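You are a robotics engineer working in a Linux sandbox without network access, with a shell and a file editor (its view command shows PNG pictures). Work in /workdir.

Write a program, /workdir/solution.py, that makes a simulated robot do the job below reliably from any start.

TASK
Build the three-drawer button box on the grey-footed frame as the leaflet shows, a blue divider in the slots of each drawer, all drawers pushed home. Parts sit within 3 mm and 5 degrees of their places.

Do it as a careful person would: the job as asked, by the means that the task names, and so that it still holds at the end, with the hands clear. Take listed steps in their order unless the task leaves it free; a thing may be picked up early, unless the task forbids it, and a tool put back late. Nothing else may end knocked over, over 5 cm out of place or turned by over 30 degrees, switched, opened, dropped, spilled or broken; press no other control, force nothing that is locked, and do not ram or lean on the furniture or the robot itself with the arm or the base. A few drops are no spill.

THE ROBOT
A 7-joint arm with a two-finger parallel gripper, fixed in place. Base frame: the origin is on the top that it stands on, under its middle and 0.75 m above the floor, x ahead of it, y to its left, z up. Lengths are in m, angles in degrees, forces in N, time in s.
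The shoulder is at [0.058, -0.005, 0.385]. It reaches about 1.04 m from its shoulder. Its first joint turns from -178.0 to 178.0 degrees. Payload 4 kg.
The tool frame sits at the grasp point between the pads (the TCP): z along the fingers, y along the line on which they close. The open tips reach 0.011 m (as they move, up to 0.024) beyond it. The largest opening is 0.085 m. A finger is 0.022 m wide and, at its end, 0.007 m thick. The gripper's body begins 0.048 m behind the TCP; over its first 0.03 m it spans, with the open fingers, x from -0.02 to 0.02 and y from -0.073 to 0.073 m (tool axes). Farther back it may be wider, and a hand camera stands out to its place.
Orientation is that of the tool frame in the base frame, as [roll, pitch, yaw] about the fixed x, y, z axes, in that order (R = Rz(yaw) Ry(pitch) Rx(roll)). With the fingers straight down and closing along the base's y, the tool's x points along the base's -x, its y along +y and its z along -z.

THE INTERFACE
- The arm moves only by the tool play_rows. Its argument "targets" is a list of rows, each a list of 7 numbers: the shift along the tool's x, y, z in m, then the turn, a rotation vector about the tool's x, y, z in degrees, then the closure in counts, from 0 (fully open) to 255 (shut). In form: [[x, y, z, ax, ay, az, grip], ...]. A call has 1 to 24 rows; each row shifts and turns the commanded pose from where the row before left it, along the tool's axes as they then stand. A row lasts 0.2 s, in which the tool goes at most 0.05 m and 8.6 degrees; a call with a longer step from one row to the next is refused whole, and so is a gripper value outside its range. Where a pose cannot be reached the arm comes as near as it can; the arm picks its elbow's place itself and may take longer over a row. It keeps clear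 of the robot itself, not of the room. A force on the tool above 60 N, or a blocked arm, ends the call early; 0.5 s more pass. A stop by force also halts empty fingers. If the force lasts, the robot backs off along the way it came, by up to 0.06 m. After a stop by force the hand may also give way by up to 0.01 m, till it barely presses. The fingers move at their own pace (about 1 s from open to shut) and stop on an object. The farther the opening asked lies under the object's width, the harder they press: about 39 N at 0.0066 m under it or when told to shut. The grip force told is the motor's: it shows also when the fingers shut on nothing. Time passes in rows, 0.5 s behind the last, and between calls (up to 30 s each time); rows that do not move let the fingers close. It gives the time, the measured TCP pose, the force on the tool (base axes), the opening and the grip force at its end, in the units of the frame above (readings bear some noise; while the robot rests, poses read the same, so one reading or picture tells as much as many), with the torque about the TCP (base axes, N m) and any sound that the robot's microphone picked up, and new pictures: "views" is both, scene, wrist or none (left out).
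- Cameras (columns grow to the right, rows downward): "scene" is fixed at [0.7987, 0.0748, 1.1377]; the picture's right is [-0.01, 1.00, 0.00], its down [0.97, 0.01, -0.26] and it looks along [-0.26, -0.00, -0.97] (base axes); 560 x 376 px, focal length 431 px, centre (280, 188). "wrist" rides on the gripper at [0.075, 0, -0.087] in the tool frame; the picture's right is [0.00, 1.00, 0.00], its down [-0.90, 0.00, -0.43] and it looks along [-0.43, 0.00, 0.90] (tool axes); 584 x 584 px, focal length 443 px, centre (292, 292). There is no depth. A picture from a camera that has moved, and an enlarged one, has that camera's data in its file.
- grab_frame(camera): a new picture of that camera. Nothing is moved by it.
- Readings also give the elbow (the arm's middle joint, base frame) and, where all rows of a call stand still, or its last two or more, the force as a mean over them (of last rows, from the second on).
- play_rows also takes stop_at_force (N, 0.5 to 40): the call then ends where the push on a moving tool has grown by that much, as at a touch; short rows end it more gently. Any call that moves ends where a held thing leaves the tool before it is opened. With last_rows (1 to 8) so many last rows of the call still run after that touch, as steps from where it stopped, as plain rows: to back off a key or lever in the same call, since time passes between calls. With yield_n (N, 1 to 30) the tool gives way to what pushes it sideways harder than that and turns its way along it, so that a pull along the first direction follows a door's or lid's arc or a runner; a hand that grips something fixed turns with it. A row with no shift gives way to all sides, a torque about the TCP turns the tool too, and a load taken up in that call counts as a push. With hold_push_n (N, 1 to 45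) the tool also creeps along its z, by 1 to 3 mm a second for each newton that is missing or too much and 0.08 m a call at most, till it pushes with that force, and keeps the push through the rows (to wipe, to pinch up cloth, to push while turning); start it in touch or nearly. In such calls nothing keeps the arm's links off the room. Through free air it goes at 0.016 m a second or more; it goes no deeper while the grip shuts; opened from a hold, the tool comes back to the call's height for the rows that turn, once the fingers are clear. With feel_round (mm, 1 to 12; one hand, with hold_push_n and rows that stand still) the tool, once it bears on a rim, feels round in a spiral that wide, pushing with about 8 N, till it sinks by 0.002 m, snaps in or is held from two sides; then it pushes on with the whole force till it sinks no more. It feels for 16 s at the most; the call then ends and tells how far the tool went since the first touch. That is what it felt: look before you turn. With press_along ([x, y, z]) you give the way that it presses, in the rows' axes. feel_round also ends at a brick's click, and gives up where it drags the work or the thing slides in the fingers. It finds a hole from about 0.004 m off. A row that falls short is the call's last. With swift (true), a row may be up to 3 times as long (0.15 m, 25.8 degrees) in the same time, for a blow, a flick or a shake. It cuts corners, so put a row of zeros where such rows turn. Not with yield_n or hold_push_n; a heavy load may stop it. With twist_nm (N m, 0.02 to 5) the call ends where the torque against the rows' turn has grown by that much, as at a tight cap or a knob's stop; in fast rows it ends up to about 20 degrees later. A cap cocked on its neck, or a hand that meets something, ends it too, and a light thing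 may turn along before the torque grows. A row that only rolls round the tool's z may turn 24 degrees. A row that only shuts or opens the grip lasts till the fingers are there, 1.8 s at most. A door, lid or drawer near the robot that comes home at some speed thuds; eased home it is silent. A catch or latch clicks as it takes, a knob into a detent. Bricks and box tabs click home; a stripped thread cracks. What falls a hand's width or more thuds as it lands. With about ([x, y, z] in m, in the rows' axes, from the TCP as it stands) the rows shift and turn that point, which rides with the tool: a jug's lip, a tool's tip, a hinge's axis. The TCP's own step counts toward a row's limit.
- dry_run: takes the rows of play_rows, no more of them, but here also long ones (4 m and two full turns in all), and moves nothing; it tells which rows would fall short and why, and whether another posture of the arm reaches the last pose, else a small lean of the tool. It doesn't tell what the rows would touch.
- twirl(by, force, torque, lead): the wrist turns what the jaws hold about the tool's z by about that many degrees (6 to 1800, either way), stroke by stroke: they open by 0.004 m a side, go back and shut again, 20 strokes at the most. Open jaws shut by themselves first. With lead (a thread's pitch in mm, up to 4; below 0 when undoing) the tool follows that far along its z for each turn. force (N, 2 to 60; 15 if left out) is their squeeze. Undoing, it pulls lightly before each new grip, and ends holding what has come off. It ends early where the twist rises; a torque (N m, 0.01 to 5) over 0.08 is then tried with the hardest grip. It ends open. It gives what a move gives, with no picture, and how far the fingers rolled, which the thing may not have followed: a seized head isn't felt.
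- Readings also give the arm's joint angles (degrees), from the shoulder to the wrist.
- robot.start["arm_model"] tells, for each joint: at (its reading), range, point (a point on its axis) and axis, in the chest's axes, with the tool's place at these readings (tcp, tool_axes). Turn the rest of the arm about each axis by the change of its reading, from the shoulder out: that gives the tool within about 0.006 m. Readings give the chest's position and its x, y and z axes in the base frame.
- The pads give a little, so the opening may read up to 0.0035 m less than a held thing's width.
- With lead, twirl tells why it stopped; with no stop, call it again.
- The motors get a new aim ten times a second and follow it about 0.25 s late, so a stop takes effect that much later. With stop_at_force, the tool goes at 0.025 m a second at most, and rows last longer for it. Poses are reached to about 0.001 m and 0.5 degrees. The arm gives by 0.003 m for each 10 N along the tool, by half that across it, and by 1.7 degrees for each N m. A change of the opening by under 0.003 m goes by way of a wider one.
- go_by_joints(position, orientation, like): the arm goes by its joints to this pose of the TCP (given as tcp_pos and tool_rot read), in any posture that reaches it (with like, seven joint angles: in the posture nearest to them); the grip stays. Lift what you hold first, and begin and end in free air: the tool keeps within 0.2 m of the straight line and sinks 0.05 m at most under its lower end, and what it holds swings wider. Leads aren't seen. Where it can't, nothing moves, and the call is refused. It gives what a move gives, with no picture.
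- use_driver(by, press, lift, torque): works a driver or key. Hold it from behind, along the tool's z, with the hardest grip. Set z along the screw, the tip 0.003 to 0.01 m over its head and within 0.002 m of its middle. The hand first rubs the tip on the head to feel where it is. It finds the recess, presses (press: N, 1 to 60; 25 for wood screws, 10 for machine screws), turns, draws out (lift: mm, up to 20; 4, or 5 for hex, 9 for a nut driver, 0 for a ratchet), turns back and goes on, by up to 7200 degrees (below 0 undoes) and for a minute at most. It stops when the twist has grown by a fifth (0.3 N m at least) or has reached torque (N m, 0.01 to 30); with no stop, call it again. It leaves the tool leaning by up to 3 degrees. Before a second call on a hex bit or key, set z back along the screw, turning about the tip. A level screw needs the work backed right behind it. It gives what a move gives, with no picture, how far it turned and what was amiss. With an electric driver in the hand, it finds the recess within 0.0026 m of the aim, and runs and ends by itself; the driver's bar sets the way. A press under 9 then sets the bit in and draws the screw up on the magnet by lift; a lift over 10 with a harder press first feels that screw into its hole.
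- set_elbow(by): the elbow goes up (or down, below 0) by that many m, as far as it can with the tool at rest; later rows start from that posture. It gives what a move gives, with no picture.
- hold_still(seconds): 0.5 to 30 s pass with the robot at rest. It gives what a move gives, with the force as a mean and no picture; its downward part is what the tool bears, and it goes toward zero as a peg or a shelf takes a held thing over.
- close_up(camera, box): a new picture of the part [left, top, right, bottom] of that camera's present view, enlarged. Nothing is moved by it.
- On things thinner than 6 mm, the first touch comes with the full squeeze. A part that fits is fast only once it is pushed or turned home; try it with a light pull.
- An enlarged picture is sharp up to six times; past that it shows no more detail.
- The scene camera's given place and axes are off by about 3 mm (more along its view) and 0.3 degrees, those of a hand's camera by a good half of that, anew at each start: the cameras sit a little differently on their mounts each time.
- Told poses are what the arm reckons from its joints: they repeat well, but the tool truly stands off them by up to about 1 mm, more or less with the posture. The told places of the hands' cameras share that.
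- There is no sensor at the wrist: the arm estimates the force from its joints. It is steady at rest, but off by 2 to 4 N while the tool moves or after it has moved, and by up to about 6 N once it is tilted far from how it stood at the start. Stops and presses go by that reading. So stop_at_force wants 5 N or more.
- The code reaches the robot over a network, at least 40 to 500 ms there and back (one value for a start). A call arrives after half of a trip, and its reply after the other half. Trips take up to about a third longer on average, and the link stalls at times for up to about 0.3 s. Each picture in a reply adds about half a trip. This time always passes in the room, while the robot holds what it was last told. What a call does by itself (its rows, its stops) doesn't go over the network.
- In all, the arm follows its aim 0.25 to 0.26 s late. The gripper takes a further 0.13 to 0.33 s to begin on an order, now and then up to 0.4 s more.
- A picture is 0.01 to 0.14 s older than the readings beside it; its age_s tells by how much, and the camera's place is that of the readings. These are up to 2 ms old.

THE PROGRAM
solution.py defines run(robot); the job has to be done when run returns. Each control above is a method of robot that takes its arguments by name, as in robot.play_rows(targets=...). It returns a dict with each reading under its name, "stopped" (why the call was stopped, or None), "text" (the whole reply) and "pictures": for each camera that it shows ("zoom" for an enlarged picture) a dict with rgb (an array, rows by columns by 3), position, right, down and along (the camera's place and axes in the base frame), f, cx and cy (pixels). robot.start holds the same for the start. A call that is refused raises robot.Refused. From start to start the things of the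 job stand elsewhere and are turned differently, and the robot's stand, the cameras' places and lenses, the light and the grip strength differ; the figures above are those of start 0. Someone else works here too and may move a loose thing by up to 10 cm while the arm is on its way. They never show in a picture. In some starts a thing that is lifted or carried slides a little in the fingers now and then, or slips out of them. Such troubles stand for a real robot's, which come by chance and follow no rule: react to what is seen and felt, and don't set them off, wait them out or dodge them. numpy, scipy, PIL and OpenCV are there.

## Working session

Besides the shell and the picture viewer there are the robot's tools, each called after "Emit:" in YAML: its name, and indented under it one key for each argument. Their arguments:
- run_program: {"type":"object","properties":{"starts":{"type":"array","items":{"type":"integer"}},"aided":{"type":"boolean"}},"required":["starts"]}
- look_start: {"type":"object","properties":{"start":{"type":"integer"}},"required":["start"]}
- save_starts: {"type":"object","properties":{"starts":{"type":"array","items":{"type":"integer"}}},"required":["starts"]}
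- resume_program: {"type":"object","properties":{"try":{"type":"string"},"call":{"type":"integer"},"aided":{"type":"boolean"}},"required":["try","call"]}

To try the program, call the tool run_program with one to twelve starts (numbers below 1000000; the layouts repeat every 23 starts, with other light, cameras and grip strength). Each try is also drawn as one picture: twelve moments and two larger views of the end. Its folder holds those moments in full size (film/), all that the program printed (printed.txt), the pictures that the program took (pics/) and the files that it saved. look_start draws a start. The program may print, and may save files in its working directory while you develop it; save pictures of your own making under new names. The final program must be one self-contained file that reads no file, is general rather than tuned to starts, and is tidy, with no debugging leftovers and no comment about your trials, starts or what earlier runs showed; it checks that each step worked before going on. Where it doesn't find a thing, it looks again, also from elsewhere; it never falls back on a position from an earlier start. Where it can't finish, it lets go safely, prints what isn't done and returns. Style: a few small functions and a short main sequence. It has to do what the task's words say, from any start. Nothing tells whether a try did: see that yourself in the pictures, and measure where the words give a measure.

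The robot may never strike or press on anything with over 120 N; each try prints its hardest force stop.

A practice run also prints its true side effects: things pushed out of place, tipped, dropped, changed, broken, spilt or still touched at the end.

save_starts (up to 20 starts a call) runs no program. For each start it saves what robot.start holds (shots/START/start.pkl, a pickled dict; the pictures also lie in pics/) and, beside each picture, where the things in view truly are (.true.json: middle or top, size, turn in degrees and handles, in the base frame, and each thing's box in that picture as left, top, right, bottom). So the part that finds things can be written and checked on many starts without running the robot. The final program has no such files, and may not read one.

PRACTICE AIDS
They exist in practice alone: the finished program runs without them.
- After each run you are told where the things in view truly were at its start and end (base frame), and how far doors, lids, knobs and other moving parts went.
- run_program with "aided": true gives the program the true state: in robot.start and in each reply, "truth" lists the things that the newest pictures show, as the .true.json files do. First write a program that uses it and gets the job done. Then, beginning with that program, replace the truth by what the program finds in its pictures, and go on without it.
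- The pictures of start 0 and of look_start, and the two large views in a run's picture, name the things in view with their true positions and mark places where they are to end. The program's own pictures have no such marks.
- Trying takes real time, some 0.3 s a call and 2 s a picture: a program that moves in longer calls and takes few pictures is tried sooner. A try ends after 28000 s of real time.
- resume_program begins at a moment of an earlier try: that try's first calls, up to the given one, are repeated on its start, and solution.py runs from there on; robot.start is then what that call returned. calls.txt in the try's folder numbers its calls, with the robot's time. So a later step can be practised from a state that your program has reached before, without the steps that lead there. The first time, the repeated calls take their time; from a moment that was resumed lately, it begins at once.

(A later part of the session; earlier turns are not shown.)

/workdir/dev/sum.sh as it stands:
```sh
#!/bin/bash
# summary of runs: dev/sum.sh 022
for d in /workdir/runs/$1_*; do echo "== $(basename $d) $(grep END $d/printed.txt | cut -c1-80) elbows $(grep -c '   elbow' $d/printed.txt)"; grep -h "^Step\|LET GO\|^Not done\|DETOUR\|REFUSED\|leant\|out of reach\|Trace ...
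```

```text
[ 488.3 c254] let_go [531.6 178.4 157.7] yaw -170.14 tilt -0.19,0.24 joints [ 25.3  39.8 -19.9 132.5 -46.2 -45.6  22.9] ideal [ 40.7  37.7   0.  132.1   0.  -30.3 -30.9]
[ 494.7 c258]    v61 sight tray share 0.89 n 275 d [ 0.3  0.  -0.1] [0.16, -0.23, -0.17] [531.3 178.3 157.5] yaw -170.31 tilt 0.04,0.40
[ 494.7 c258]    in_place error tray 0.6 [-0.2 -0.2 -0.1] [ 0.1 -0.1 -0.2]
[ 494.7 c258] recover put_back True w 17.9
[ 498.1 c260] END real 600 done 9

start 40: the program ran to its end; ended at 664 s after 319 calls; force stops 0; side effects: none; picture: runs/040_start40/film.png
truly, at the start (base frame, m): grey-footed drawer frame middle [0.521, 0.209, 0.033], turned -179.0 degrees; white drawer frame middle [0.785, 0.395, 0.029], turned 88.0 degrees; white drawer frame middle [0.527, 0.373, 0.029], turned 86.0 degrees; white top tray middle [0.92, 0.179, 0.013], turned -9.0 degrees; frosted drawer middle [0.35, 0.142, 0.022], turned -98.0 degrees; blue divider middle [0.245, 0.202, 0.025], turned 180.0 degrees; frosted drawer middle [0.34, 0.379, 0.022], turned -154.0 degrees; blue divider middle [0.205, 0.202, 0.025], turned 180.0 degrees; frosted drawer middle [0.114, 0.368, 0.022], turned 83.0 degrees; blue divider middle [0.165, 0.202, 0.025], turned 180.0 degrees
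truly, at the end (base frame, m): grey-footed drawer frame middle [0.522, 0.205, 0.033], turned -178.0 degrees; white drawer frame middle [0.522, 0.206, 0.137], turned -178.0 degrees; white drawer frame middle [0.522, 0.207, 0.087], turned -178.0 degrees; white top tray middle [0.523, 0.206, 0.171], turned 2.0 degrees; frosted drawer middle [0.523, 0.217, 0.084], turned -178.0 degrees; blue divider middle [0.522, 0.207, 0.034], turned -178.0 degrees; frosted drawer middle [0.522, 0.217, 0.034], turned -178.0 degrees; blue divider middle [0.523, 0.207, 0.084], turned -178.0 degrees; frosted drawer middle [0.522, 0.217, 0.134], turned -178.0 degrees; blue divider middle [0.522, 0.208, 0.134], turned -178.0 degrees; leaflet middle [0.397, -0.084, 0.133], turned -171.0 degrees
21.7 206.3 112.6] yaw -177.48 tilt -0.13,0.06
[ 606.4 c291]    v67 refresh drawer share 0.85 n 171 d [-0.2 -0.3 -0.1] [0.02, -0.01, 0.15] [522.9 207.9 111.7] yaw -177.54 tilt -0.07,0.10
[ 606.4 c291]    in_place error divider 0.5 [ 0.4 -0.  -0.1] [-0. -0.  0.]
[ 606.4 c291] attempt 8 tray
[ 606.4 c291] fetch tray [923.8 180.   -2.5] yaw -8.63 tilt 0.24,-0.19 at [-27.  -58.5  34.3] down [ 0.5 -0.1 -0.9] roll 0 w 3 dip 0 cost 6.0 joints [44.1 51.7 25.7 70.1  8.  73.6 64. ]
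[ 615.1 c294]    elbow [26.5, 63.6, 25.5, 47.7, -12.7, 43.8, -21.4]
[ 618.1 c296]    v68 sight tray share 0.77 n 354 d [-3.8 -1.3  1.4] [-0.3, -0.08, 0.14] [919.9 179.3  -1.1] yaw -8.49 tilt 0.32,-0.49
[ 618.1 c296]    v68 free tray share 0.97 surplus 181 mid [919.8 179.6  12.7] up [-0.0, -0.0, 1.0]
[ 618.1 c296]    v68 fallen tray share 0.97 surplus 181 blue 0.00 mid [919.8 179.6  12.7] low -0.5 up [-0.0, -0.0, 1.0]
[ 618.1 c296]    fetch error tray 5.0 [-3.9 -1.   2.2] [0.2 0.4 0.1]
[ 623.6 c298]    ease 30 left [-0.1 -0.2 -0.3] [ 0. -0. -0.] F [0.2, -3.6, 1.2]
[ 626.4 c300]    v69 fetch tray share 0.97 n 166 d [ 0.  -0.2  0. ] [-0.11, 0.0, 0.1] [919.6 180.1  -0.2] yaw -8.44 tilt -0.12,-0.05
[ 626.4 c300]    v69 fetch tray share 0.98 n 165 d [ 0.1 -0.1 -0. ] [-0.26, 0.05, -0.15] [919.8 179.9  -0.4] yaw -8.43 tilt -0.07,-0.34
[ 628.4 c301] insert tray pull 0 misses 0 w 2.8 joints [ 18.7  78.5  21.4  41.1 -13.5  34.3 -18.2]
[ 637.3 c303]    elbow [57.3, 24.4, 16.2, 125.6, 59.5, 14.3, -97.7]
[ 639.8 c305]    v70 in_hand tray share 0.95 n 164 d [-0.   0.1  0. ] [0.25, -0.0, -0.06]  
[ 639.8 c305]    v70 sight frame share 0.96 n 199 d [ 0.1 -1.   0.1] [-0.08, -0.18, 0.04] [522.3 206.9 107.8] yaw -177.68 tilt 0.02,-0.07
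[ 645.3 c308]    v71 in_hand tray share 0.96 n 164 d [-0. -0.  0.] [-0.08, -0.0, 0.03]  
[ 652.4 c312]    ease 13 left [-0.2 -0.  -0.9] [ 0.1  0.  -0.1] F [1.0, -0.6, 0.2]
[ 653.4 c313]    v72 in_hand tray share 0.99 n 164 d [-0. -0.  0.] [-0.09, -0.0, -0.0]  
[ 653.4 c313]    insert error tray 0.7 [ 0.3 -0.2 -0.3] [-0.1  0.  -0.1]
[ 653.4 c313] let_go [522.6 206.6 157.5] yaw 2.18 tilt -0.07,-0.03 joints [ 57.9  34.3  43.8 131.1  61.9 -13.4 -87.5] ideal [ 26.8  29.1   0.  129.3   0.   -6.1 -24.6]
[ 660.7 c317]    v73 sight tray share 0.95 n 355 d [-0.3  0.   0. ] [-0.04, 0.2, -0.08] [522.3 206.6 157.5] yaw 2.10 tilt -0.26,-0.08
[ 660.7 c317]    in_place error tray 0.6 [ 0.  -0.2 -0.3] [-0.   0.1 -0.2]
[ 660.7 c317] recover put_back True w 18.1
[ 664.1 c319] END real 762 done 9

start 41: the program ran to its end; ended at 477 s after 253 calls; force stops 0; side effects: none; picture: runs/040_start41/film.png
truly, at the start (base frame, m): grey-footed drawer frame middle [0.256, 0.328, 0.033], turned 167.0 degrees; white drawer frame middle [0.203, 0.108, 0.029], turned -111.0 degrees; white drawer frame middle [0.435, 0.209, 0.029], turned 106.0 degrees; white top tray middle [0.42, -0.14, 0.013], turned 89.0 degrees; frosted drawer middle [0.242, 0.501, 0.022], turned -18.0 degrees; blue divider middle [0.252, 0.605, 0.025], turned 90.0 degrees; frosted drawer middle [0.428, 0.475, 0.022], turned -12.0 degrees; blue divider middle [0.252, 0.645, 0.025], turned 90.0 degrees; frosted drawer middle [0.415, 0.669, 0.022], turned 107.0 degrees; blue divider middle [0.252, 0.685, 0.025], turned 90.0 degrees; leaflet middle [0.011, 0.484, 0.133], turned 96.0 degrees
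truly, at the end (base frame, m): grey-footed drawer frame middle [0.256, 0.326, 0.033], turned 167.0 degrees; white drawer frame middle [0.257, 0.327, 0.137], turned 167.0 degrees; white drawer frame middle [0.256, 0.328, 0.087], turned 167.0 degrees; white top tray middle [0.257, 0.327, 0.171], turned 167.0 degrees; frosted drawer middle [0.259, 0.337, 0.084], turned 167.0 degrees; blue divider middle [0.257, 0.328, 0.084], turned -13.0 degrees; frosted drawer middle [0.259, 0.338, 0.034], turned 167.0 degrees; blue divider middle [0.257, 0.328, 0.034], turned -13.0 degrees; frosted drawer middle [0.26, 0.337, 0.134], turned 167.0 degrees; blue divider middle [0.257, 0.328, 0.134], turned -13.0 degrees; leaflet middle [0.011, 0.484, 0.133], turned 96.0 degrees
drawer share 0.60 n 204 d [0.5 0.9 0.1] [0.02, 0.04, 0.44] [256.1 326.5 111.2] yaw 167.22 tilt 0.27,0.11
[ 428.3 c226]    in_place error divider 2.0 [-0.1 -1.9 -0.5] [-0.1  0.1 -0. ]
[ 428.3 c226] attempt 8 tray
[ 428.3 c226] fetch tray [ 418.2 -144.5    0.1] yaw -90.65 tilt 0.18,0.07 at [ 0.  58.5 32. ] down [ 0. -0. -1.] roll 0 w 3 dip 0 cost 1.6 joints [ 70.5  28.9  -5.1 100.1   2.6  66.    0.2]
[ 437.8 c229]    elbow [-2.9, 28.8, 25.7, 113.5, -18.5, 41.7, -50.5]
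[ 440.3 c231]    v55 sight tray share 0.89 n 300 d [-5.7  0.9 -0.6] [-0.11, 0.18, -0.13] [ 419.2 -138.8   -0.5] yaw -90.79 tilt -0.00,-0.04
[ 440.3 c231]    fetch error tray 5.9 [-5.7  0.9 -0.6] [-0.1  0.2 -0.1]
[ 445.0 c233]    ease 41 left [0.1 0.5 0.1] [-0.   0.3 -0.1] F [0.9, -1.7, 2.6]
[ 447.3 c235]    v56 fetch tray share 0.95 n 157 d [0.  0.1 0. ] [0.93, 0.0, 0.08] [ 419.7 -138.6   -1.4] yaw -90.99 tilt -0.00,0.93
[ 447.3 c235]    v56 fetch tray share 0.93 n 150 d [ 0.2 -0.1 -0.2] [-0.2, 0.02, 0.05] [ 419.6 -138.8   -1. ] yaw -91.04 tilt 0.02,0.72
[ 449.0 c236] insert tray pull 0 misses 0 w 2.9 joints [ -8.5  51.   15.3 108.3 -30.1  24.7 -44.8]
[ 456.7 c239]    v57 in_hand tray share 0.93 n 148 d [0.  0.2 0. ] [0.1, 0.0, -0.06]  
[ 456.7 c239]    v57 sight frame share 0.85 n 118 d [ 1.  -0.4 -0. ] [0.07, -0.16, -0.21] [255.  326.7 107.6] yaw 166.79 tilt 0.48,0.13
[ 460.9 c242]    v58 in_hand tray share 0.84 n 148 d [-0.  -0.1 -0. ] [0.16, -0.0, 0.08]  
[ 460.9 c242]    v58 refresh frame share 0.49 n 71 d [ 0.3 -0.6  0. ] [-0.01, 0.02, 0.22] [254.8 327.4 107.6] yaw 167.01 tilt 0.46,0.12
[ 467.0 c246]    ease 14 left [-0.3 -0.1 -1.6] [-0.1 -0.1 -0. ] F [1.3, -1.4, 3.6]
[ 467.9 c247]    v59 in_hand tray share 0.76 n 148 d [-0.  0.  0.] [-0.07, 0.0, -0.1]  
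[ 467.9 c247]    insert error tray 0.9 [0.5 0.2 0.6] [ 0.  -0.1  0.1]
[ 467.9 c247] let_go [255.9 326.8 158.2] yaw -13.16 tilt -0.38,-0.08 joints [ 62.5  33.8   2.3 104.5  -2.4  42.9 -71.8] ideal [ 61.2  34.4   0.  103.4   0.   43.3 -74.3]
[ 473.6 c251]    v60 sight tray share 0.79 n 325 d [-0.3 -0.3 -0.7] [-0.06, -0.28, -0.14] [255.5 326.5 157.5] yaw -13.30 tilt -0.10,-0.14
[ 473.6 c251]    v60 free tray share 0.78 surplus 103 mid [255.5 326.5 170.5] up [0.0, -0.0, 1.0]
[ 473.6 c251]    v60 fallen tray share 0.78 surplus 103 blue 0.00 mid [255.5 326.5 170.5] low 157.3 up [0.0, -0.0, 1.0]
[ 473.6 c251]    in_place error tray 0.3 [-0.  -0.2 -0. ] [-0.  -0.1 -0.1]
[ 473.6 c251] recover put_back True w 17.9
[ 476.9 c253] END real 570 done 9

start 42: the program ran to its end; ended at 877 s after 425 calls; force stops 0; side effects: none; picture: runs/040_start42/film.png
truly, at the start (base frame, m): grey-footed drawer frame middle [0.328, 0.04, 0.033], turned -108.0 degrees; white drawer frame middle [0.537, -0.04, 0.029], turned 167.0 degrees; white drawer frame middle [0.387, -0.184, 0.029], turned -141.0 degrees; white top tray middle [0.143, -0.244, 0.013], turned 152.0 degrees; frosted drawer middle [0.564, 0.224, 0.022], turned 46.0 degrees; blue divider middle [0.606, 0.32, 0.025], turned 45.0 degrees; frosted drawer middle [0.691, 0.068, 0.022], turned 118.0 degrees; blue divider middle [0.634, 0.349, 0.025], turned 45.0 degrees; frosted drawer middle [0.811, 0.244, 0.022], turned 125.0 degrees; blue divider middle [0.663, 0.377, 0.025], turned 45.0 degrees
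truly, at the end (base frame, m): grey-footed drawer frame middle [0.329, 0.039, 0.033], turned -108.0 degrees; white drawer frame middle [0.328, 0.04, 0.087], turned -108.0 degrees; white drawer frame middle [0.328, 0.04, 0.137], turned -108.0 degrees; white top tray middle [0.328, 0.04, 0.171], turned -108.0 degrees; frosted drawer middle [0.318, 0.043, 0.134], turned -108.0 degrees; blue divider middle [0.327, 0.04, 0.134], turned 72.0 degrees; leaflet middle [0.281, 0.377, 0.133], turned 48.0 degrees
 c401]    in_place error divider 0.7 [-0.5  0.3 -0.1] [ 0.  -0.   0.2]
[ 835.8 c401] attempt 8 tray
[ 835.8 c401] fetch tray [ 144.  -243.7    0.6] yaw 152.04 tilt 0.09,0.73 at [-58.   0.  32.] down [-0. -0. -1.] roll 0 w 3 dip 0 cost 2.5 joints [ -6.5   7.9   4.6 141.9  -1.5  30.6  -5.7]
[ 843.3 c404]    v90 sight tray share 0.95 n 341 d [ 0.4  1.3 -0.8] [-0.4, -0.11, 0.1] [ 143.  -244.7   -0.2] yaw 152.14 tilt 0.21,0.32
[ 843.3 c404]    fetch error tray 1.9 [ 0.4  1.3 -0.8] [-0.4 -0.1  0.1]
[ 847.6 c406]    ease 29 left [-0.1 -0.3 -0.7] [-0.4 -0.2  0.1] F [-0.1, 0.3, 1.5]
[ 849.9 c408]    v91 fetch tray share 0.94 n 143 d [-0.  -0.2 -0. ] [-1.01, -0.0, -0.17] [ 142.9 -244.3    0.5] yaw 151.87 tilt 0.91,0.32
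[ 849.9 c408]    v91 fetch tray share 0.96 n 143 d [-0.  -0.  -0.1] [-0.04, -0.19, -0.05] [ 143.  -244.3    0.5] yaw 151.92 tilt 0.95,0.13
[ 851.5 c409] insert tray pull 0 misses 0 w 4.0 joints [-64.5  46.2  -1.2 134.4 -44.3  -1.6 -10.4]
[ 858.6 c412]    v92 in_hand tray share 0.94 n 143 d [0.  0.1 0. ] [0.11, -0.0, 0.04]  
[ 858.6 c412]    v92 sight frame share 0.81 n 194 d [-0.2  0.3 -0.5] [-0.07, 0.07, 0.04] [328.1  39.7 107. ] yaw -108.17 tilt -0.07,-0.12
[ 862.6 c415]    v93 in_hand tray share 0.95 n 143 d [ 0. -0.  0.] [-0.11, -0.0, -0.02]  
[ 862.6 c415]    v93 refresh frame share 0.54 n 65 d [ 0.1 -0.6  0. ] [0.02, 0.0, 0.16] [327.5  39.8 107. ] yaw -108.01 tilt -0.07,-0.10
[ 867.4 c418]    STOP stopped in row 7: the force on the tool changed by as much a [-1.1, 0.9, 4.0] [0.3461, 0.0945, 0.1903] [20.3, 20.8, 3.5, 131.4, -4.0, 27.1, -31.8]
[ 867.4 c418]    ease 14 left [-0.1  0.2 -1.6] [ 0.3 -0.1 -0. ] F [-1.1, 0.9, 4.0]
[ 868.2 c419]    v94 in_hand tray share 0.87 n 143 d [-0.  -0.3 -0. ] [-0.27, 0.0, 0.0]  
[ 868.2 c419]    insert error tray 2.0 [0.2 0.1 1.2] [ 0.  -0.6 -0. ]
[ 868.2 c419] let_go [328.3  39.3 158.2] yaw -108.19 tilt 0.52,-0.07 joints [ 20.3  20.8   3.5 131.4  -4.   27.1 -31.8] ideal [ 18.5  21.3   0.  130.7   0.   27.3 -36.9]
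[ 873.8 c423]    v95 sight tray share 0.83 n 313 d [-0.3 -0.2 -0.5] [-0.03, 0.08, -0.04] [328.2  39.7 157.7] yaw -108.24 tilt 0.44,-0.10
[ 873.8 c423]    v95 free tray share 0.83 surplus 109 mid [328.2  39.7 170.7] up [0.0, -0.0, 1.0]
[ 873.8 c423]    v95 fallen tray share 0.83 surplus 109 blue 0.00 mid [328.2  39.7 170.7] low 157.3 up [0.0, -0.0, 1.0]
[ 873.8 c423]    in_place error tray 0.7 [-0.1 -0.   0.6] [ 0.  -0.  -0.1]
[ 873.8 c423] recover put_back True w 18.8
[ 877.0 c425] END real 1092 done 9
```

```bash
cd /workdir; dev/sum.sh 040; python3 - <<'E'
import cv2,glob,numpy as np
ims=[]
for f in sorted(glob.glob('runs/040_*/film.png')):
    im=cv2.imread(f)[600:1000,20:620]; im=cv2.resize(im,(480,320)); cv2.putText(im,f[9:16],(5,18),0,.6,(0,0,255),2); ims.append(im)
cv2.imwrite('/tmp/m137.png',np.vstack([np.hstack(ims[i:i+4]) for i in (0,4,8)]))
E
```

```text
== 040_start31 [ 470.9 c255] END real 583 done 9 elbows 5
Step 1: the drawer is not where it was
== 040_start32 [ 459.1 c262] END real 569 done 9 elbows 6
== 040_start33 [ 525.3 c278] END real 646 done 9 elbows 5
[   1.1 c2] REFUSED go_by_joints it found no way there; nothing moved
[ 319.5 c177] fetch drawer [568.   -4.3  -3.8] yaw -159.80 tilt -0.13,-0.08 at [-53.5   0.   44. ] down [ 0.  0. -1.] roll 0 w 3 dip 0 cost 3.7 DETOUR to [533.6 165.6   0. ] yaw 135.00 tilt 0.00,0.00
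== 040_start34 [ 506.9 c267] END real 609 done 9 elbows 9
== 040_start35 [ 481.1 c268] END real 626 done 9 elbows 4
[ 301.3 c171] fetch drawer [413.5 694.3   0. ] yaw 154.36 tilt 0.00,0.00 at [53.5  3.6 46. ] down [ 0.1  0.2 -1. ] roll 0 w 3 dip 0 cost 6.7 DETOUR to [261.6 421.6   0. ] yaw 135.00 tilt 0.00,0.00
== 040_start36 [ 539.8 c276] END real 634 done 9 elbows 9
Step 1: the drawer is not where it was
== 040_start37 [ 430.2 c247] END real 548 done 9 elbows 2
== 040_start38 [ 751.3 c369] END real 862 done 9 elbows 9
Step 1: the drawer has moved in the fingers
Step 1: stopped in row 8: the held thing left the tool
Step 2: stopped in row 1: the held thing left the tool
Step 3: the frame is not where it was
[ 483.5 c244] fetch drawer [814.4 356.6  -2.3] yaw 47.42 tilt 0.02,0.18 at [-31.   56.5  46.3] down [ 0.3  0.4 -0.9] roll 0 w 3 dip 0 cost 6.8 DETOUR to [563.  60.   0.] yaw 90.00 tilt 0.00,0.00
[ 580.5 c289] fetch divider [460.4 171.    3.6] yaw 133.24 tilt -57.30,-0.06 at [-22.3  18.6  19. ] down [-0.2  0.2 -1. ] roll 0 w 38 dip 0 cost 16.4 DETOUR to [611.9 325.1  23.7] yaw -44.77 tilt -57.30,0.11
[ 620.6 c303] fetch divider [611.9 325.1  23.7] yaw -44.77 tilt -57.30,0.11 at [ 0.  0. 53.] down [ 0.5  0.5 -0.7] roll 0 w 3 dip 16 cost 10.4 DETOUR to [492. 204.   0.] yaw 0.00 tilt 0.00,0.00
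== 040_start39 [ 498.1 c260] END real 600 done 9 elbows 6
Step 8: the divider lies otherwise than it seemed
== 040_start40 [ 664.1 c319] END real 762 done 9 elbows 6
Step 2: the divider did not go home
Step 2: the divider has moved in the fingers
Step 6: the frame did not go home
Step 6: the frame did not go home
== 040_start41 [ 476.9 c253] END real 570 done 9 elbows 6
== 040_start42 [ 877.0 c425] END real 1092 done 9 elbows 13
Step 1: the drawer has moved in the fingers
[ 262.6 c128] fetch drawer [809.6 241.1  -1.1] yaw 124.90 tilt -0.16,-0.01 at [53.5  3.6 46. ] down [ 0.2  0.1 -1. ] roll 0 w 3 dip 0 cost 10.1 DETOUR to [515. 124.   0.] yaw 90.00 tilt 0.00,0.00
Step 7: stopped in row 4: the held thing left the tool
[ 506.9 c249] fetch drawer [719.   80.5   0. ] yaw 116.52 tilt 0.00,0.00 at [24.  56.5 44. ] down [-0. -0. -1.] roll 0 w 3 dip 0 cost 7.3 DETOUR to [530.4 101.6   0. ] yaw -135.00 tilt 0.00,0.00
Step 8: the divider did not go home
Step 8: the divider has moved in the fingers
Step 7: the drawer has come out
```

View /tmp/m137.png

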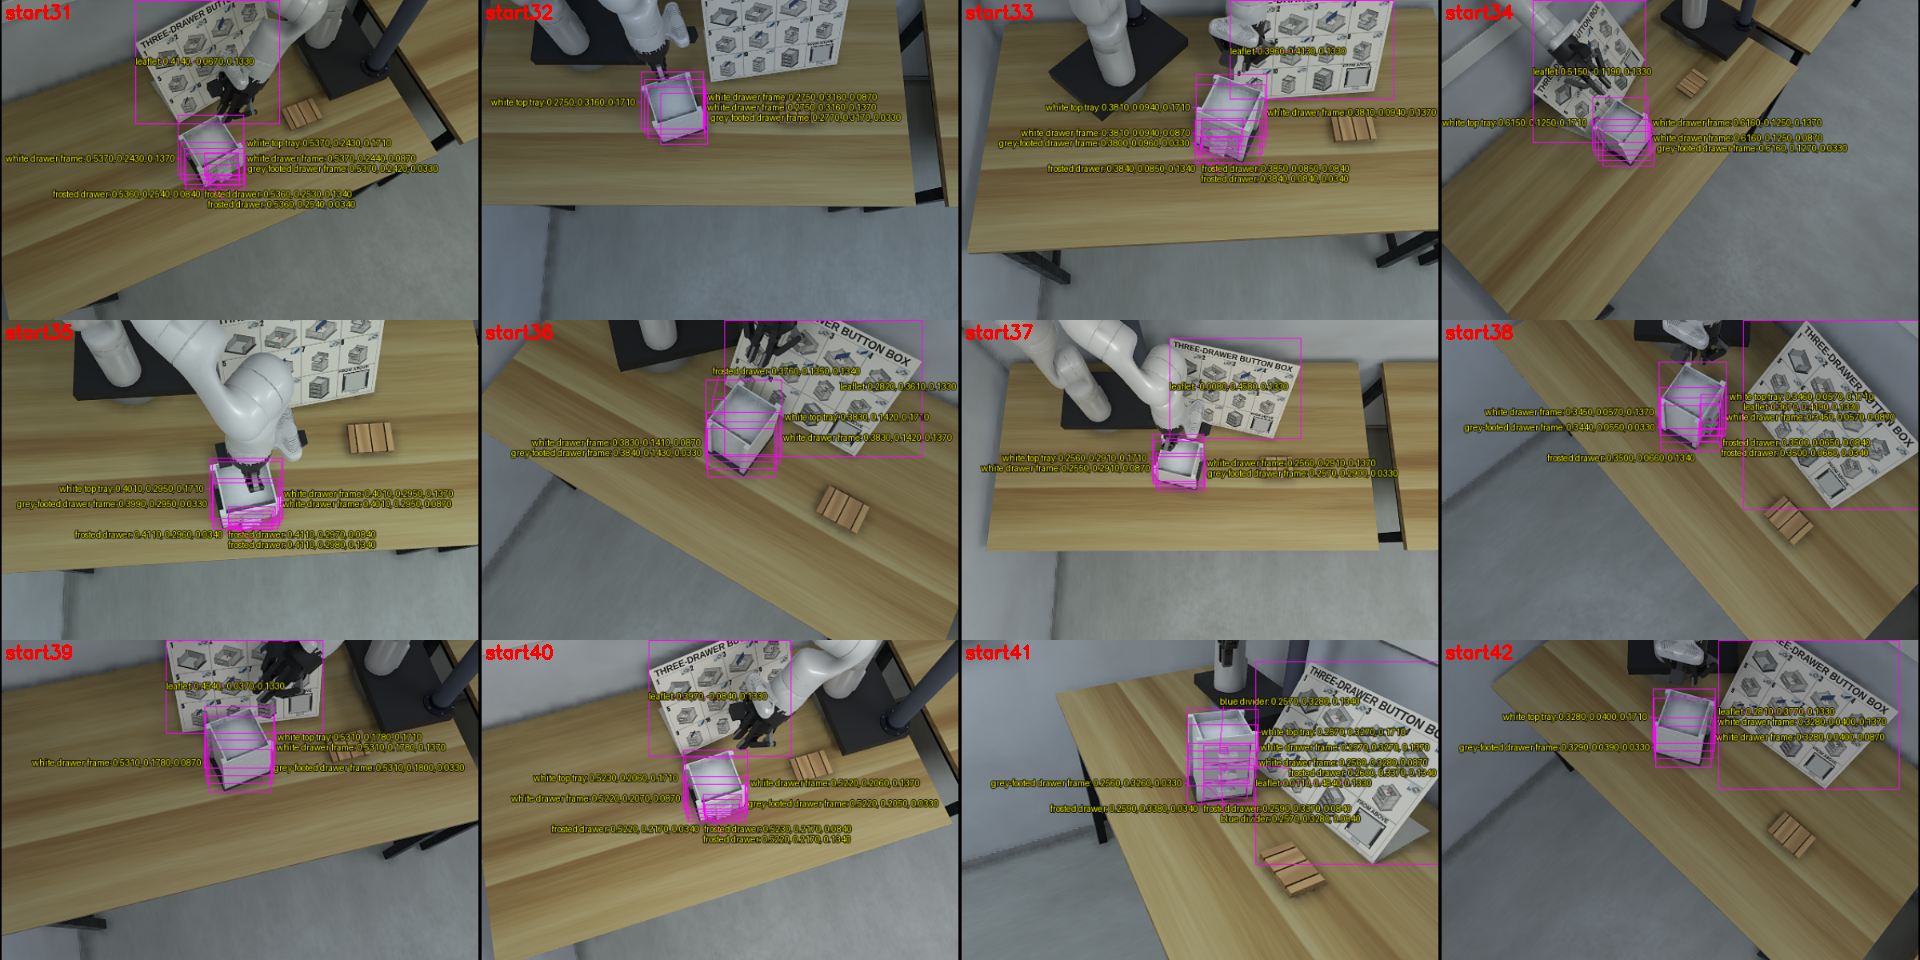

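```bash
cd /workdir; ls; cat dev/build.sh; wc -l src/*.py; diff -r src /tmp/src_v40 && echo same
```

```text
dev
pics
runs
shots
solution.py
src
start0
#!/bin/bash
cd /workdir; cat src/*.py > solution.py; [ "$1" = final ] || cat dev/debug.py $1 >> solution.py; python3 -c "import solution" && wc -l solution.py; rm -rf __pycache__
  188 src/a_geo.py
  181 src/b_vision.py
  205 src/c_survey.py
  178 src/d_arm.py
  295 src/e_plan.py
  486 src/f_job.py
 1533 total
same
```

```bash
cd /workdir; cat src/a_geo.py src/b_vision.py
```

```text
"""Builds the three-drawer button box. Lengths are in mm, angles in degrees, poses are 4x4 matrices."""
import collections
import contextlib
import copy
import functools
import itertools

import cv2
import numpy as np
from numpy.linalg import inv, norm
from scipy.optimize import least_squares
from scipy.spatial.transform import Rotation


class Trouble(Exception):
    """A step did not go as planned."""


class Slid(Trouble):
    """The part has moved too far in the fingers to be put in its place."""


# ---------------------------------------------------------------- geometry

def pose(position=(0, 0, 0), turn=(0, 0, 0)):
    """The pose with that position and rotation vector."""
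    matrix = np.eye(4)
    matrix[:3, :3] = Rotation.from_rotvec(np.array(turn, float), degrees=True).as_matrix()
    matrix[:3, 3] = position
    return matrix


def spin(yaw):
    return pose(turn=(0, 0, yaw))


def moved(matrix, shift):
    result = matrix.copy()
    result[:3, 3] += shift
    return result


def raised(matrix, height):
    return moved(matrix, (0, 0, height))


def apply(matrix, points):
    return np.asarray(points) @ matrix[:3, :3].T + matrix[:3, 3]


def offset(start, end):
    """Shift and rotation vector from one pose to another, in the axes of the first."""
    step = inv(start) @ end
    return np.r_[step[:3, 3], Rotation.from_matrix(step[:3, :3]).as_rotvec(degrees=True)]


def heading(vector):
    return np.degrees(np.arctan2(vector[1], vector[0]))


def wrap(angle):
    return (angle + 180) % 360 - 180


def block(x, y, z, mirror=''):
    """Boxes as [low corner, high corner]: the given one and its mirror images along the named axes."""
    signs = itertools.product(*[(1, -1) if axis in mirror else (1,) for axis in 'xyz'])
    return [np.sort(np.array([x, y, z], float).T * sign, axis=0) for sign in signs]


def carcass(height):
    return (block((56, 70), (46, 60), (0, height), 'xy') + block((56, 60), (-46, 46), (0, height), 'x')
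            + block((-56, 56), (57, 60), (0, height)) + block((-56, 56), (-60, 57), (0, 4)))


# Each shape has its origin in the middle of its underside and its front toward -y.
SHAPES = {
    'frame': carcass(50),
    'base': carcass(50) + block((-74, 74), (-60, 64), (-8, 0)),
    'tray': carcass(26) + block((-56, 56), (-60, -57), (4, 26)),
    'drawer': (block((52, 55), (-58, 58), (0, 43), 'x') + block((-52, 52), (55, 58), (0, 43), 'y')
               + block((-52, 52), (-55, 55), (0, 3)) + block((1.9, 4.7), (49, 55), (3, 31), 'xy')
               + block((-22, 22), (-73, -58), (28.5, 31.5)) + block((-22, 22), (-76, -73), (17, 31.5))),
    'divider': block((-1.5, 1.5), (-54.3, 54.3), (3, 38)) + block((-1.5, 1.5), (-51.3, 51.3), (0, 3)),
    'rack': (block((-58, 58), (-40, 40), (0, 6)) + block((2, 38), (-40, 40), (6, 18), 'x')
             + block((42, 58), (-40, 40), (6, 18), 'x')),
    'pads': block((-11, 11), (42.6, 49.7), (-26, 11), 'y'),       # of the open gripper, in the tool frame
    'leaflet': block((-210, 210), (0, 1), (0, 305)),
    'table': block((-2000, 2000), (-2000, 2000), (-50, -6)),
    'stand': block((-95, 125), (-130, 227), (0, 105)) + block((-105, -5), (122, 222), (0, 1200)),
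}
PEGS = block((60, 66), (50, 56), (50, 58), 'xy')

# The leaflet's steps, and each part's place in the frame or drawer that takes it.
STEPS = ['drawer', 'divider', 'frame', 'drawer', 'divider', 'frame', 'drawer', 'divider', 'tray']
SEATS = {'drawer': (0, -1, 4), 'divider': (0, 0, 3), 'frame': (0, 0, 50), 'tray': (0, 0, 50)}

# Each part's place in the box, and as SHAPES[n] the box as a whole after n steps.
PLACES = [np.zeros(3)] + [np.add(SEATS[kind], (0, 0, n // 3 * 50)) + np.multiply(SEATS['drawer'], kind == 'divider')
                          for n, kind in enumerate(STEPS)]
SHAPES.update({n: [box + place for kind, place in zip(['base', *STEPS[:n]], PLACES) for box in SHAPES[kind]]
               for n in range(len(PLACES))})


@functools.cache
def edge_points(kind):
    """Points on the edges of a shape, and the direction of the edge at each."""
    boxes, spacing = np.array(SHAPES[kind]), {'pads': 1.5, 'divider': 2, 'leaflet': 8}.get(kind, 4)
    points, axes = [], []
    for corners, axis in itertools.product(boxes, range(3)):
        length = corners[1, axis] - corners[0, axis]
        count = int(length // spacing) or int(length > 2.5)
        for u, v, k in itertools.product((0, 1), (0, 1), range(count)):
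            points.append(corners[0] + np.roll([(k + 0.5) / count, u, v], axis) * (corners[1] - corners[0]))
            axes.append(axis)
    points, axes, unit = np.array(points), np.array(axes), np.eye(3)
    filled = 0
    for u, v in itertools.product((0.1, -0.1), repeat=2):
        probe = (points + u * unit[(axes + 1) % 3] + v * unit[(axes + 2) % 3])[:, None]
        filled = filled + ((probe > boxes[:, 0]) & (probe < boxes[:, 1])).all(2).any(1)
    return points[filled % 2 == 1], unit[axes[filled % 2 == 1]]


class Thing:
    """A union of boxes at a pose; it may bring edge points of its own."""

    def __init__(self, kind, where, boxes=None, edges=None):
        self.kind, self.pose, self.edges = kind, where, edges
        self.boxes = np.array(SHAPES[kind] + PEGS * (kind in ('frame', 'base')) if boxes is None else boxes)

    def at(self, where):
        return Thing(self.kind, where, self.boxes, self.edges)

    def grown(self, margin):
        return Thing(self.kind, self.pose, self.boxes + np.array([[-1], [1]]) * margin)

    @property
    def corners(self):
        return apply(self.pose, list(itertools.product(*zip(self.boxes.min((0, 1)), self.boxes.max((0, 1))))))

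    @property
    def middle(self):
        return self.corners.mean(0)

    @property
    def upright(self):
        return self.pose[2, 2] > 0.999

    def turned(self, turn):
        """The thing turned about its middle, by a rotation vector in its own axes."""
        other = self.at(self.pose @ pose(turn=turn))
        return other.at(moved(other.pose, self.middle - other.middle))

    def resting(self, spot):
        """The thing with its middle over the spot and its lowest corner at the spot's height."""
        return self.at(moved(self.pose, np.subtract(spot, (*self.middle[:2], self.corners[:, 2].min()))))

    def error(self, where):
        """How far its worst corner is from where it would be at that pose."""
        return norm(self.corners - self.at(where).corners, axis=1).max()

    def hides(self, points, eye):
        """Which of the points it hides from the eye."""
        local = inv(self.pose)
        start = apply(local, points)[:, None]
        ray = apply(local, eye) - start + 1e-9
        low, high = (self.boxes[:, 0] + 0.1 - start) / ray, (self.boxes[:, 1] - 0.1 - start) / ray
        enter, leave = np.minimum(low, high).max(2), np.maximum(low, high).min(2)
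        return ((enter < leave) & (leave > 0) & (leave < 1)).any(1)

    def gap(self, others):
        """Least clearance to the other things, by separating axes; below 0 where they overlap."""
        least, mine = np.inf, self.pose[:3, :3].T
        across = np.cross(mine[:, None], np.eye(3))
        for other in others:
            theirs = other.pose[:3, :3].T
            axes = np.concatenate([mine, theirs, *(theirs @ across)])
            size = norm(axes, axis=1, keepdims=True)
            axes = (axes / (size + 1e-9))[size[:, 0] > 0.02]
            (a, span_a), (b, span_b) = self.shadows(axes), other.shadows(axes)
            least = min(least, (abs(a[:, None] - b) - span_a[:, None] - span_b).max(2).min())
        return least

    def shadows(self, axes):
        """Middle and half length of each box along each of the axes."""
        low, high = self.boxes[:, 0], self.boxes[:, 1]
        return apply(self.pose, (low + high) / 2) @ axes.T, (high - low) / 2 @ abs(axes @ self.pose[:3, :3]).T


# ---------------------------------------------------------------- fitting shapes to pictures

RESTING = np.array([50, 50, 2, 0.3, 0.3, 50])       # how far a fit may stray from its guess, per axis
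FALLEN = np.array([50, 50, 50, 20, 20, 20])         # the same for a thing that may lie at a slant,
KNOWN = np.array([2, 2, 0.3, 0.1, 0.1, 0.5])        # for one that has just been measured,
SLIDING = np.array([1, 1e-3, 1, 1e-3, 0.5, 1e-3])   # for a part that slides between the pads,
FIRM = np.array([1e-3, 5, 1e-3, 1, 1e-3, 0.5])      # and for one that doesn't, in the tool's axes
GOOD = 0.65                                         # share of a thing's edge points that a sound fit matches


def sample(image, pixels):
    return cv2.remap(image, pixels.astype(np.float32), None, cv2.INTER_LINEAR)


def colour_levels(yellow):
    """The yellowness of grey things, and that above which a pixel is wood."""
    level = cv2.threshold(np.uint8(np.clip(128 + 128 * yellow, 0, 255)), 0, 1, cv2.THRESH_OTSU)[0] / 128 - 1
    return np.median(yellow[yellow <= level + 0.01]), level


class Camera:
    """A camera at a pose, with the things known to be in its way."""

    def __init__(self, picture, where, blockers=()):
        self.eye, self.to_camera, self.blockers = where[:3, 3], inv(where), list(blockers)
        self.focal, self.centre = picture['f'], np.array([picture['cx'], picture['cy']]) - 0.5
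        self.size = np.array(picture['rgb'].shape[1::-1])

    def project(self, points):
        local = apply(self.to_camera, points)
        return local[..., :2] / np.maximum(local[..., 2:], 1) * self.focal + self.centre

    def scale(self, point):
        """Pixels per mm at that point."""
        return self.focal / norm(point - self.eye)

    def outline(self, thing):
        """Which pixels lie within the thing's outline."""
        vertices = apply(thing.pose, [vertex for box in thing.boxes for vertex in itertools.product(*box.T)])
        hull = cv2.convexHull(np.int32(16 * self.project(vertices)))
        return cv2.fillConvexPoly(np.zeros(self.size[::-1], np.uint8), hull, 1, shift=4) > 0

    def visible(self, thing, others=(), stride=1):
        """The thing's edge points that are in plain view, and their directions."""
        points, directions = (part[::stride] for part in thing.edges or edge_points(thing.kind))
        points, directions = apply(thing.pose, points), directions @ thing.pose[:3, :3].T
        pixels = self.project(points)
        seen = ((pixels > 4) & (pixels < self.size - 5)).all(1)
        for blocker in others if thing.edges else (thing, *self.blockers, *others):
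            seen[seen] = ~blocker.hides(points[seen], self.eye)
        return points[seen], directions[seen]

    def sight(self, thing, pivot, others=(), stride=1):
        """The visible edge points as pixels, normals, and pixel motion per mm and degree about the pivot."""
        points, directions = self.visible(thing, others, stride)
        pixels = self.project(points)
        along = self.project(points + 0.1 * directions) - pixels
        normals = along[:, ::-1] * [-1, 1] / (norm(along, axis=1, keepdims=True) + 1e-9)
        axes = pivot[:3, :3].T
        moves = [*axes, *(np.radians(np.cross(axis, points - pivot[:3, 3])) for axis in axes)]
        return pixels, normals, np.stack([(self.project(points + 0.01 * m) - pixels) / 0.01 for m in moves], 2)


class View(Camera):
    """A camera with its picture, held as brightness and yellowness."""

    def __init__(self, picture, where, blockers=(), levels=None):
        super().__init__(picture, where, blockers)
        red, green, blue = cv2.split(cv2.GaussianBlur(np.log(picture['rgb'].astype(np.float32) + 12), (0, 0), 0.7))
        self.image, self.fields = np.dstack([(red + green + blue) / 3, (red + green) / 2 - blue]), {}
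        self.levels = levels or colour_levels(self.image[..., 1])

    @property
    def blue(self):
        return self.image[..., 1] < self.levels[0] - 0.2

    def edge_field(self, blur):
        """Edge direction at each pixel as a doubled-angle vector, spread over about so many pixels."""
        level = max(0, round(2 * np.log2(blur / 0.7)))
        if level not in self.fields:
            dx, dy = (cv2.Sobel(self.image, -1, *order) / 8 for order in ((1, 0), (0, 1)))
            field = np.dstack([(dx * dx - dy * dy).sum(2), (2 * dx * dy).sum(2)])
            field /= norm(field, axis=2, keepdims=True) + 0.025 ** 2
            field = cv2.GaussianBlur(field, (0, 0), 0.7 * 2 ** (level / 2))
            self.fields[level] = field / (norm(field, axis=2, keepdims=True) + 0.7 * 2 ** (-level / 3))
        return self.fields[level]

    def nearest_edges(self, pixels, normals, reach):
        """Distance along each normal to the nearest clear edge in the picture, and its contrast."""
        steps = np.arange(-reach - 1.5, reach + 1.51, 0.5)
        line = pixels[:, None] + steps[:, None] * normals[:, None]
        profile = sum(sample(self.image, line + k * normals[:, None, ::-1] * [-1, 1]) for k in (-1.5, 0, 1.5)) / 3
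        slope = norm(profile[:, 2:] - profile[:, :-2], axis=2)
        before, here, after, steps = slope[:, :-2], slope[:, 1:-1], slope[:, 2:], steps[2:-2]
        merit = ((here > before) & (here >= after)) * np.minimum(here, 0.06) * np.exp(-1.4 * (steps / reach) ** 2)
        best = np.arange(len(pixels)), merit.argmax(1)
        fine = 0.25 * (before - after)[best] / np.minimum((before - 2 * here + after)[best], -1e-9)
        return steps[best[1]] + np.clip(fine, -0.5, 0.5), here[best] * (merit[best] > 0)


def shifted(thing, pivot, motion):
    return thing.at(pivot @ pose(motion[:3], motion[3:]) @ inv(pivot) @ thing.pose)


def strides(thing, step):
    """Shifts and turns that move the thing's edges by about that step."""
    return step * np.repeat([1, 120 / np.ptp(thing.boxes, (0, 1)).max()], 3)


def scan(view, thing, pivot, reach, step, others=()):
    """Tries a grid of motions about the pivot; gives the best score and its match."""
    pixels, normals, motion = view.sight(thing, pivot, others, 3 if step > 3 else 1)
    if len(pixels) < 8:
        return 0, thing
    counts = np.round(reach / strides(thing, step) + 0.3).astype(int)
    grid = np.array(list(itertools.product(*[np.arange(-n, n + 1) for n in counts]))) * strides(thing, step)
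    tried = pixels + (grid @ motion.reshape(-1, 6).T).reshape(len(grid), -1, 2)
    wanted = np.c_[normals[:, 0] ** 2 - normals[:, 1] ** 2, 2 * normals[:, 0] * normals[:, 1]]
    field = view.edge_field(0.6 * step * view.scale(thing.middle))
    scores = sample(field, tried).reshape(len(grid), -1) @ wanted.ravel() / (len(pixels) + 8)
    return scores.max(), shifted(thing, pivot, grid[scores.argmax()])


def polish(view, thing, pivot, slack, others=()):
    """Fits all six axes to the nearest edges; the result tells its share and surplus of matched edge points,
    among those that the free axes can move."""
    total, tolerance = np.zeros(6), max(1, 0.4 * view.scale(thing.middle))
    for reach in np.array([4, 3, 3, 2.5, 2.5, 2, 2, 2]) * tolerance:
        fitted = shifted(thing, pivot, total)
        pixels, normals, motion = view.sight(fitted, pivot, others)
        rate = np.einsum('ni,nij->nj', normals, motion)
        telling = norm(rate * slack, axis=1) > 0.1 * slack.max() * view.scale(thing.middle)
        if telling.sum() < 20:
            fitted.share, fitted.surplus, fitted.count = 0, -np.inf, 0
            return fitted
        miss, contrast = view.nearest_edges(pixels, normals, reach)
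        weight = np.clip(contrast / 0.04 - 0.25, 0, 1) / (1 + (3 * miss / reach) ** 2) ** 2
        total += np.linalg.solve(rate.T * weight @ rate + np.diag(1 / slack ** 2),
                                 rate.T @ (weight * miss) - total / slack ** 2)
    contrast = (contrast * (abs(miss) < tolerance))[telling]
    fitted.share, fitted.surplus = np.mean(contrast > 0.015), np.sum(np.clip(contrast / 0.05, 0, 1) - 0.45)
    fitted.count = len(contrast)
    return fitted


def locate(view, thing, reach, others=(), slack=RESTING, pivot=None):
    """Coarse-to-fine fit of a thing that is within that reach (three shifts, three turns) of its pose."""
    reach, step = np.array(reach, float), max(reach) / 4
    pivot = pose(thing.middle) if pivot is None else pivot
    finest = max(0.5, 1.2 / view.scale(thing.middle))
    while step > 1.2 * finest:
        thing = scan(view, thing, pivot, reach, step, others)[1]
        reach, step = np.minimum(reach, strides(thing, 1.5 * step)), step / 2.5
    return polish(view, scan(view, thing, pivot, reach, finest, others)[1], pivot, slack, others)


def locate_fallen(view, thing, others=()):
    """Fits a thing that may lie at a slant: by turns its place in the picture, and its depth and slant."""
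    step, pivot = 5, pose(thing.middle)
    pivot[:3, :3] = Rotation.align_vectors([view.eye - thing.middle], [(0, 0, 1)])[0].as_matrix()
    while step > max(0.5, 1 / view.scale(thing.middle)):
        for counts in 2 * [(2, 2, 0, 0, 0, 2), (0, 0, 4, 3, 3, 0)]:
            thing = scan(view, thing, pivot, strides(thing, step) * counts, step, others)[1]
        step /= 1.7
    return polish(view, thing, pivot, FALLEN, others)


def guesses(view, spot, rests, others, reach, count):
    """The best rough matches near a spot on the table among things at rest, each tried at every yaw."""
    turned = [thing.at(pose((*spot[:2], 0), (0, 0, yaw)) @ thing.pose) for thing in rests for yaw in range(0, 360, 15)]
    found = [scan(view, t, pose(t.middle), (reach, reach, 0, 0, 0, 6), min(reach / 7, 6), others) for t in turned]
    return [thing for _, thing in sorted(found, key=lambda pair: -pair[0])[:count]]


def identify(view, spot, rests, others=(), reach=30):
    """The best fit near a spot among things that stand upright."""
    fine = min(2 * reach / 7, 12)
    fits = [locate(view, guess, strides(guess, fine) * [1, 1, 0, 0, 0, 1], others)
            for thing in rests for guess in guesses(view, spot, [thing], others, reach, 4)]
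    return max(fits, key=lambda t: t.surplus)
```

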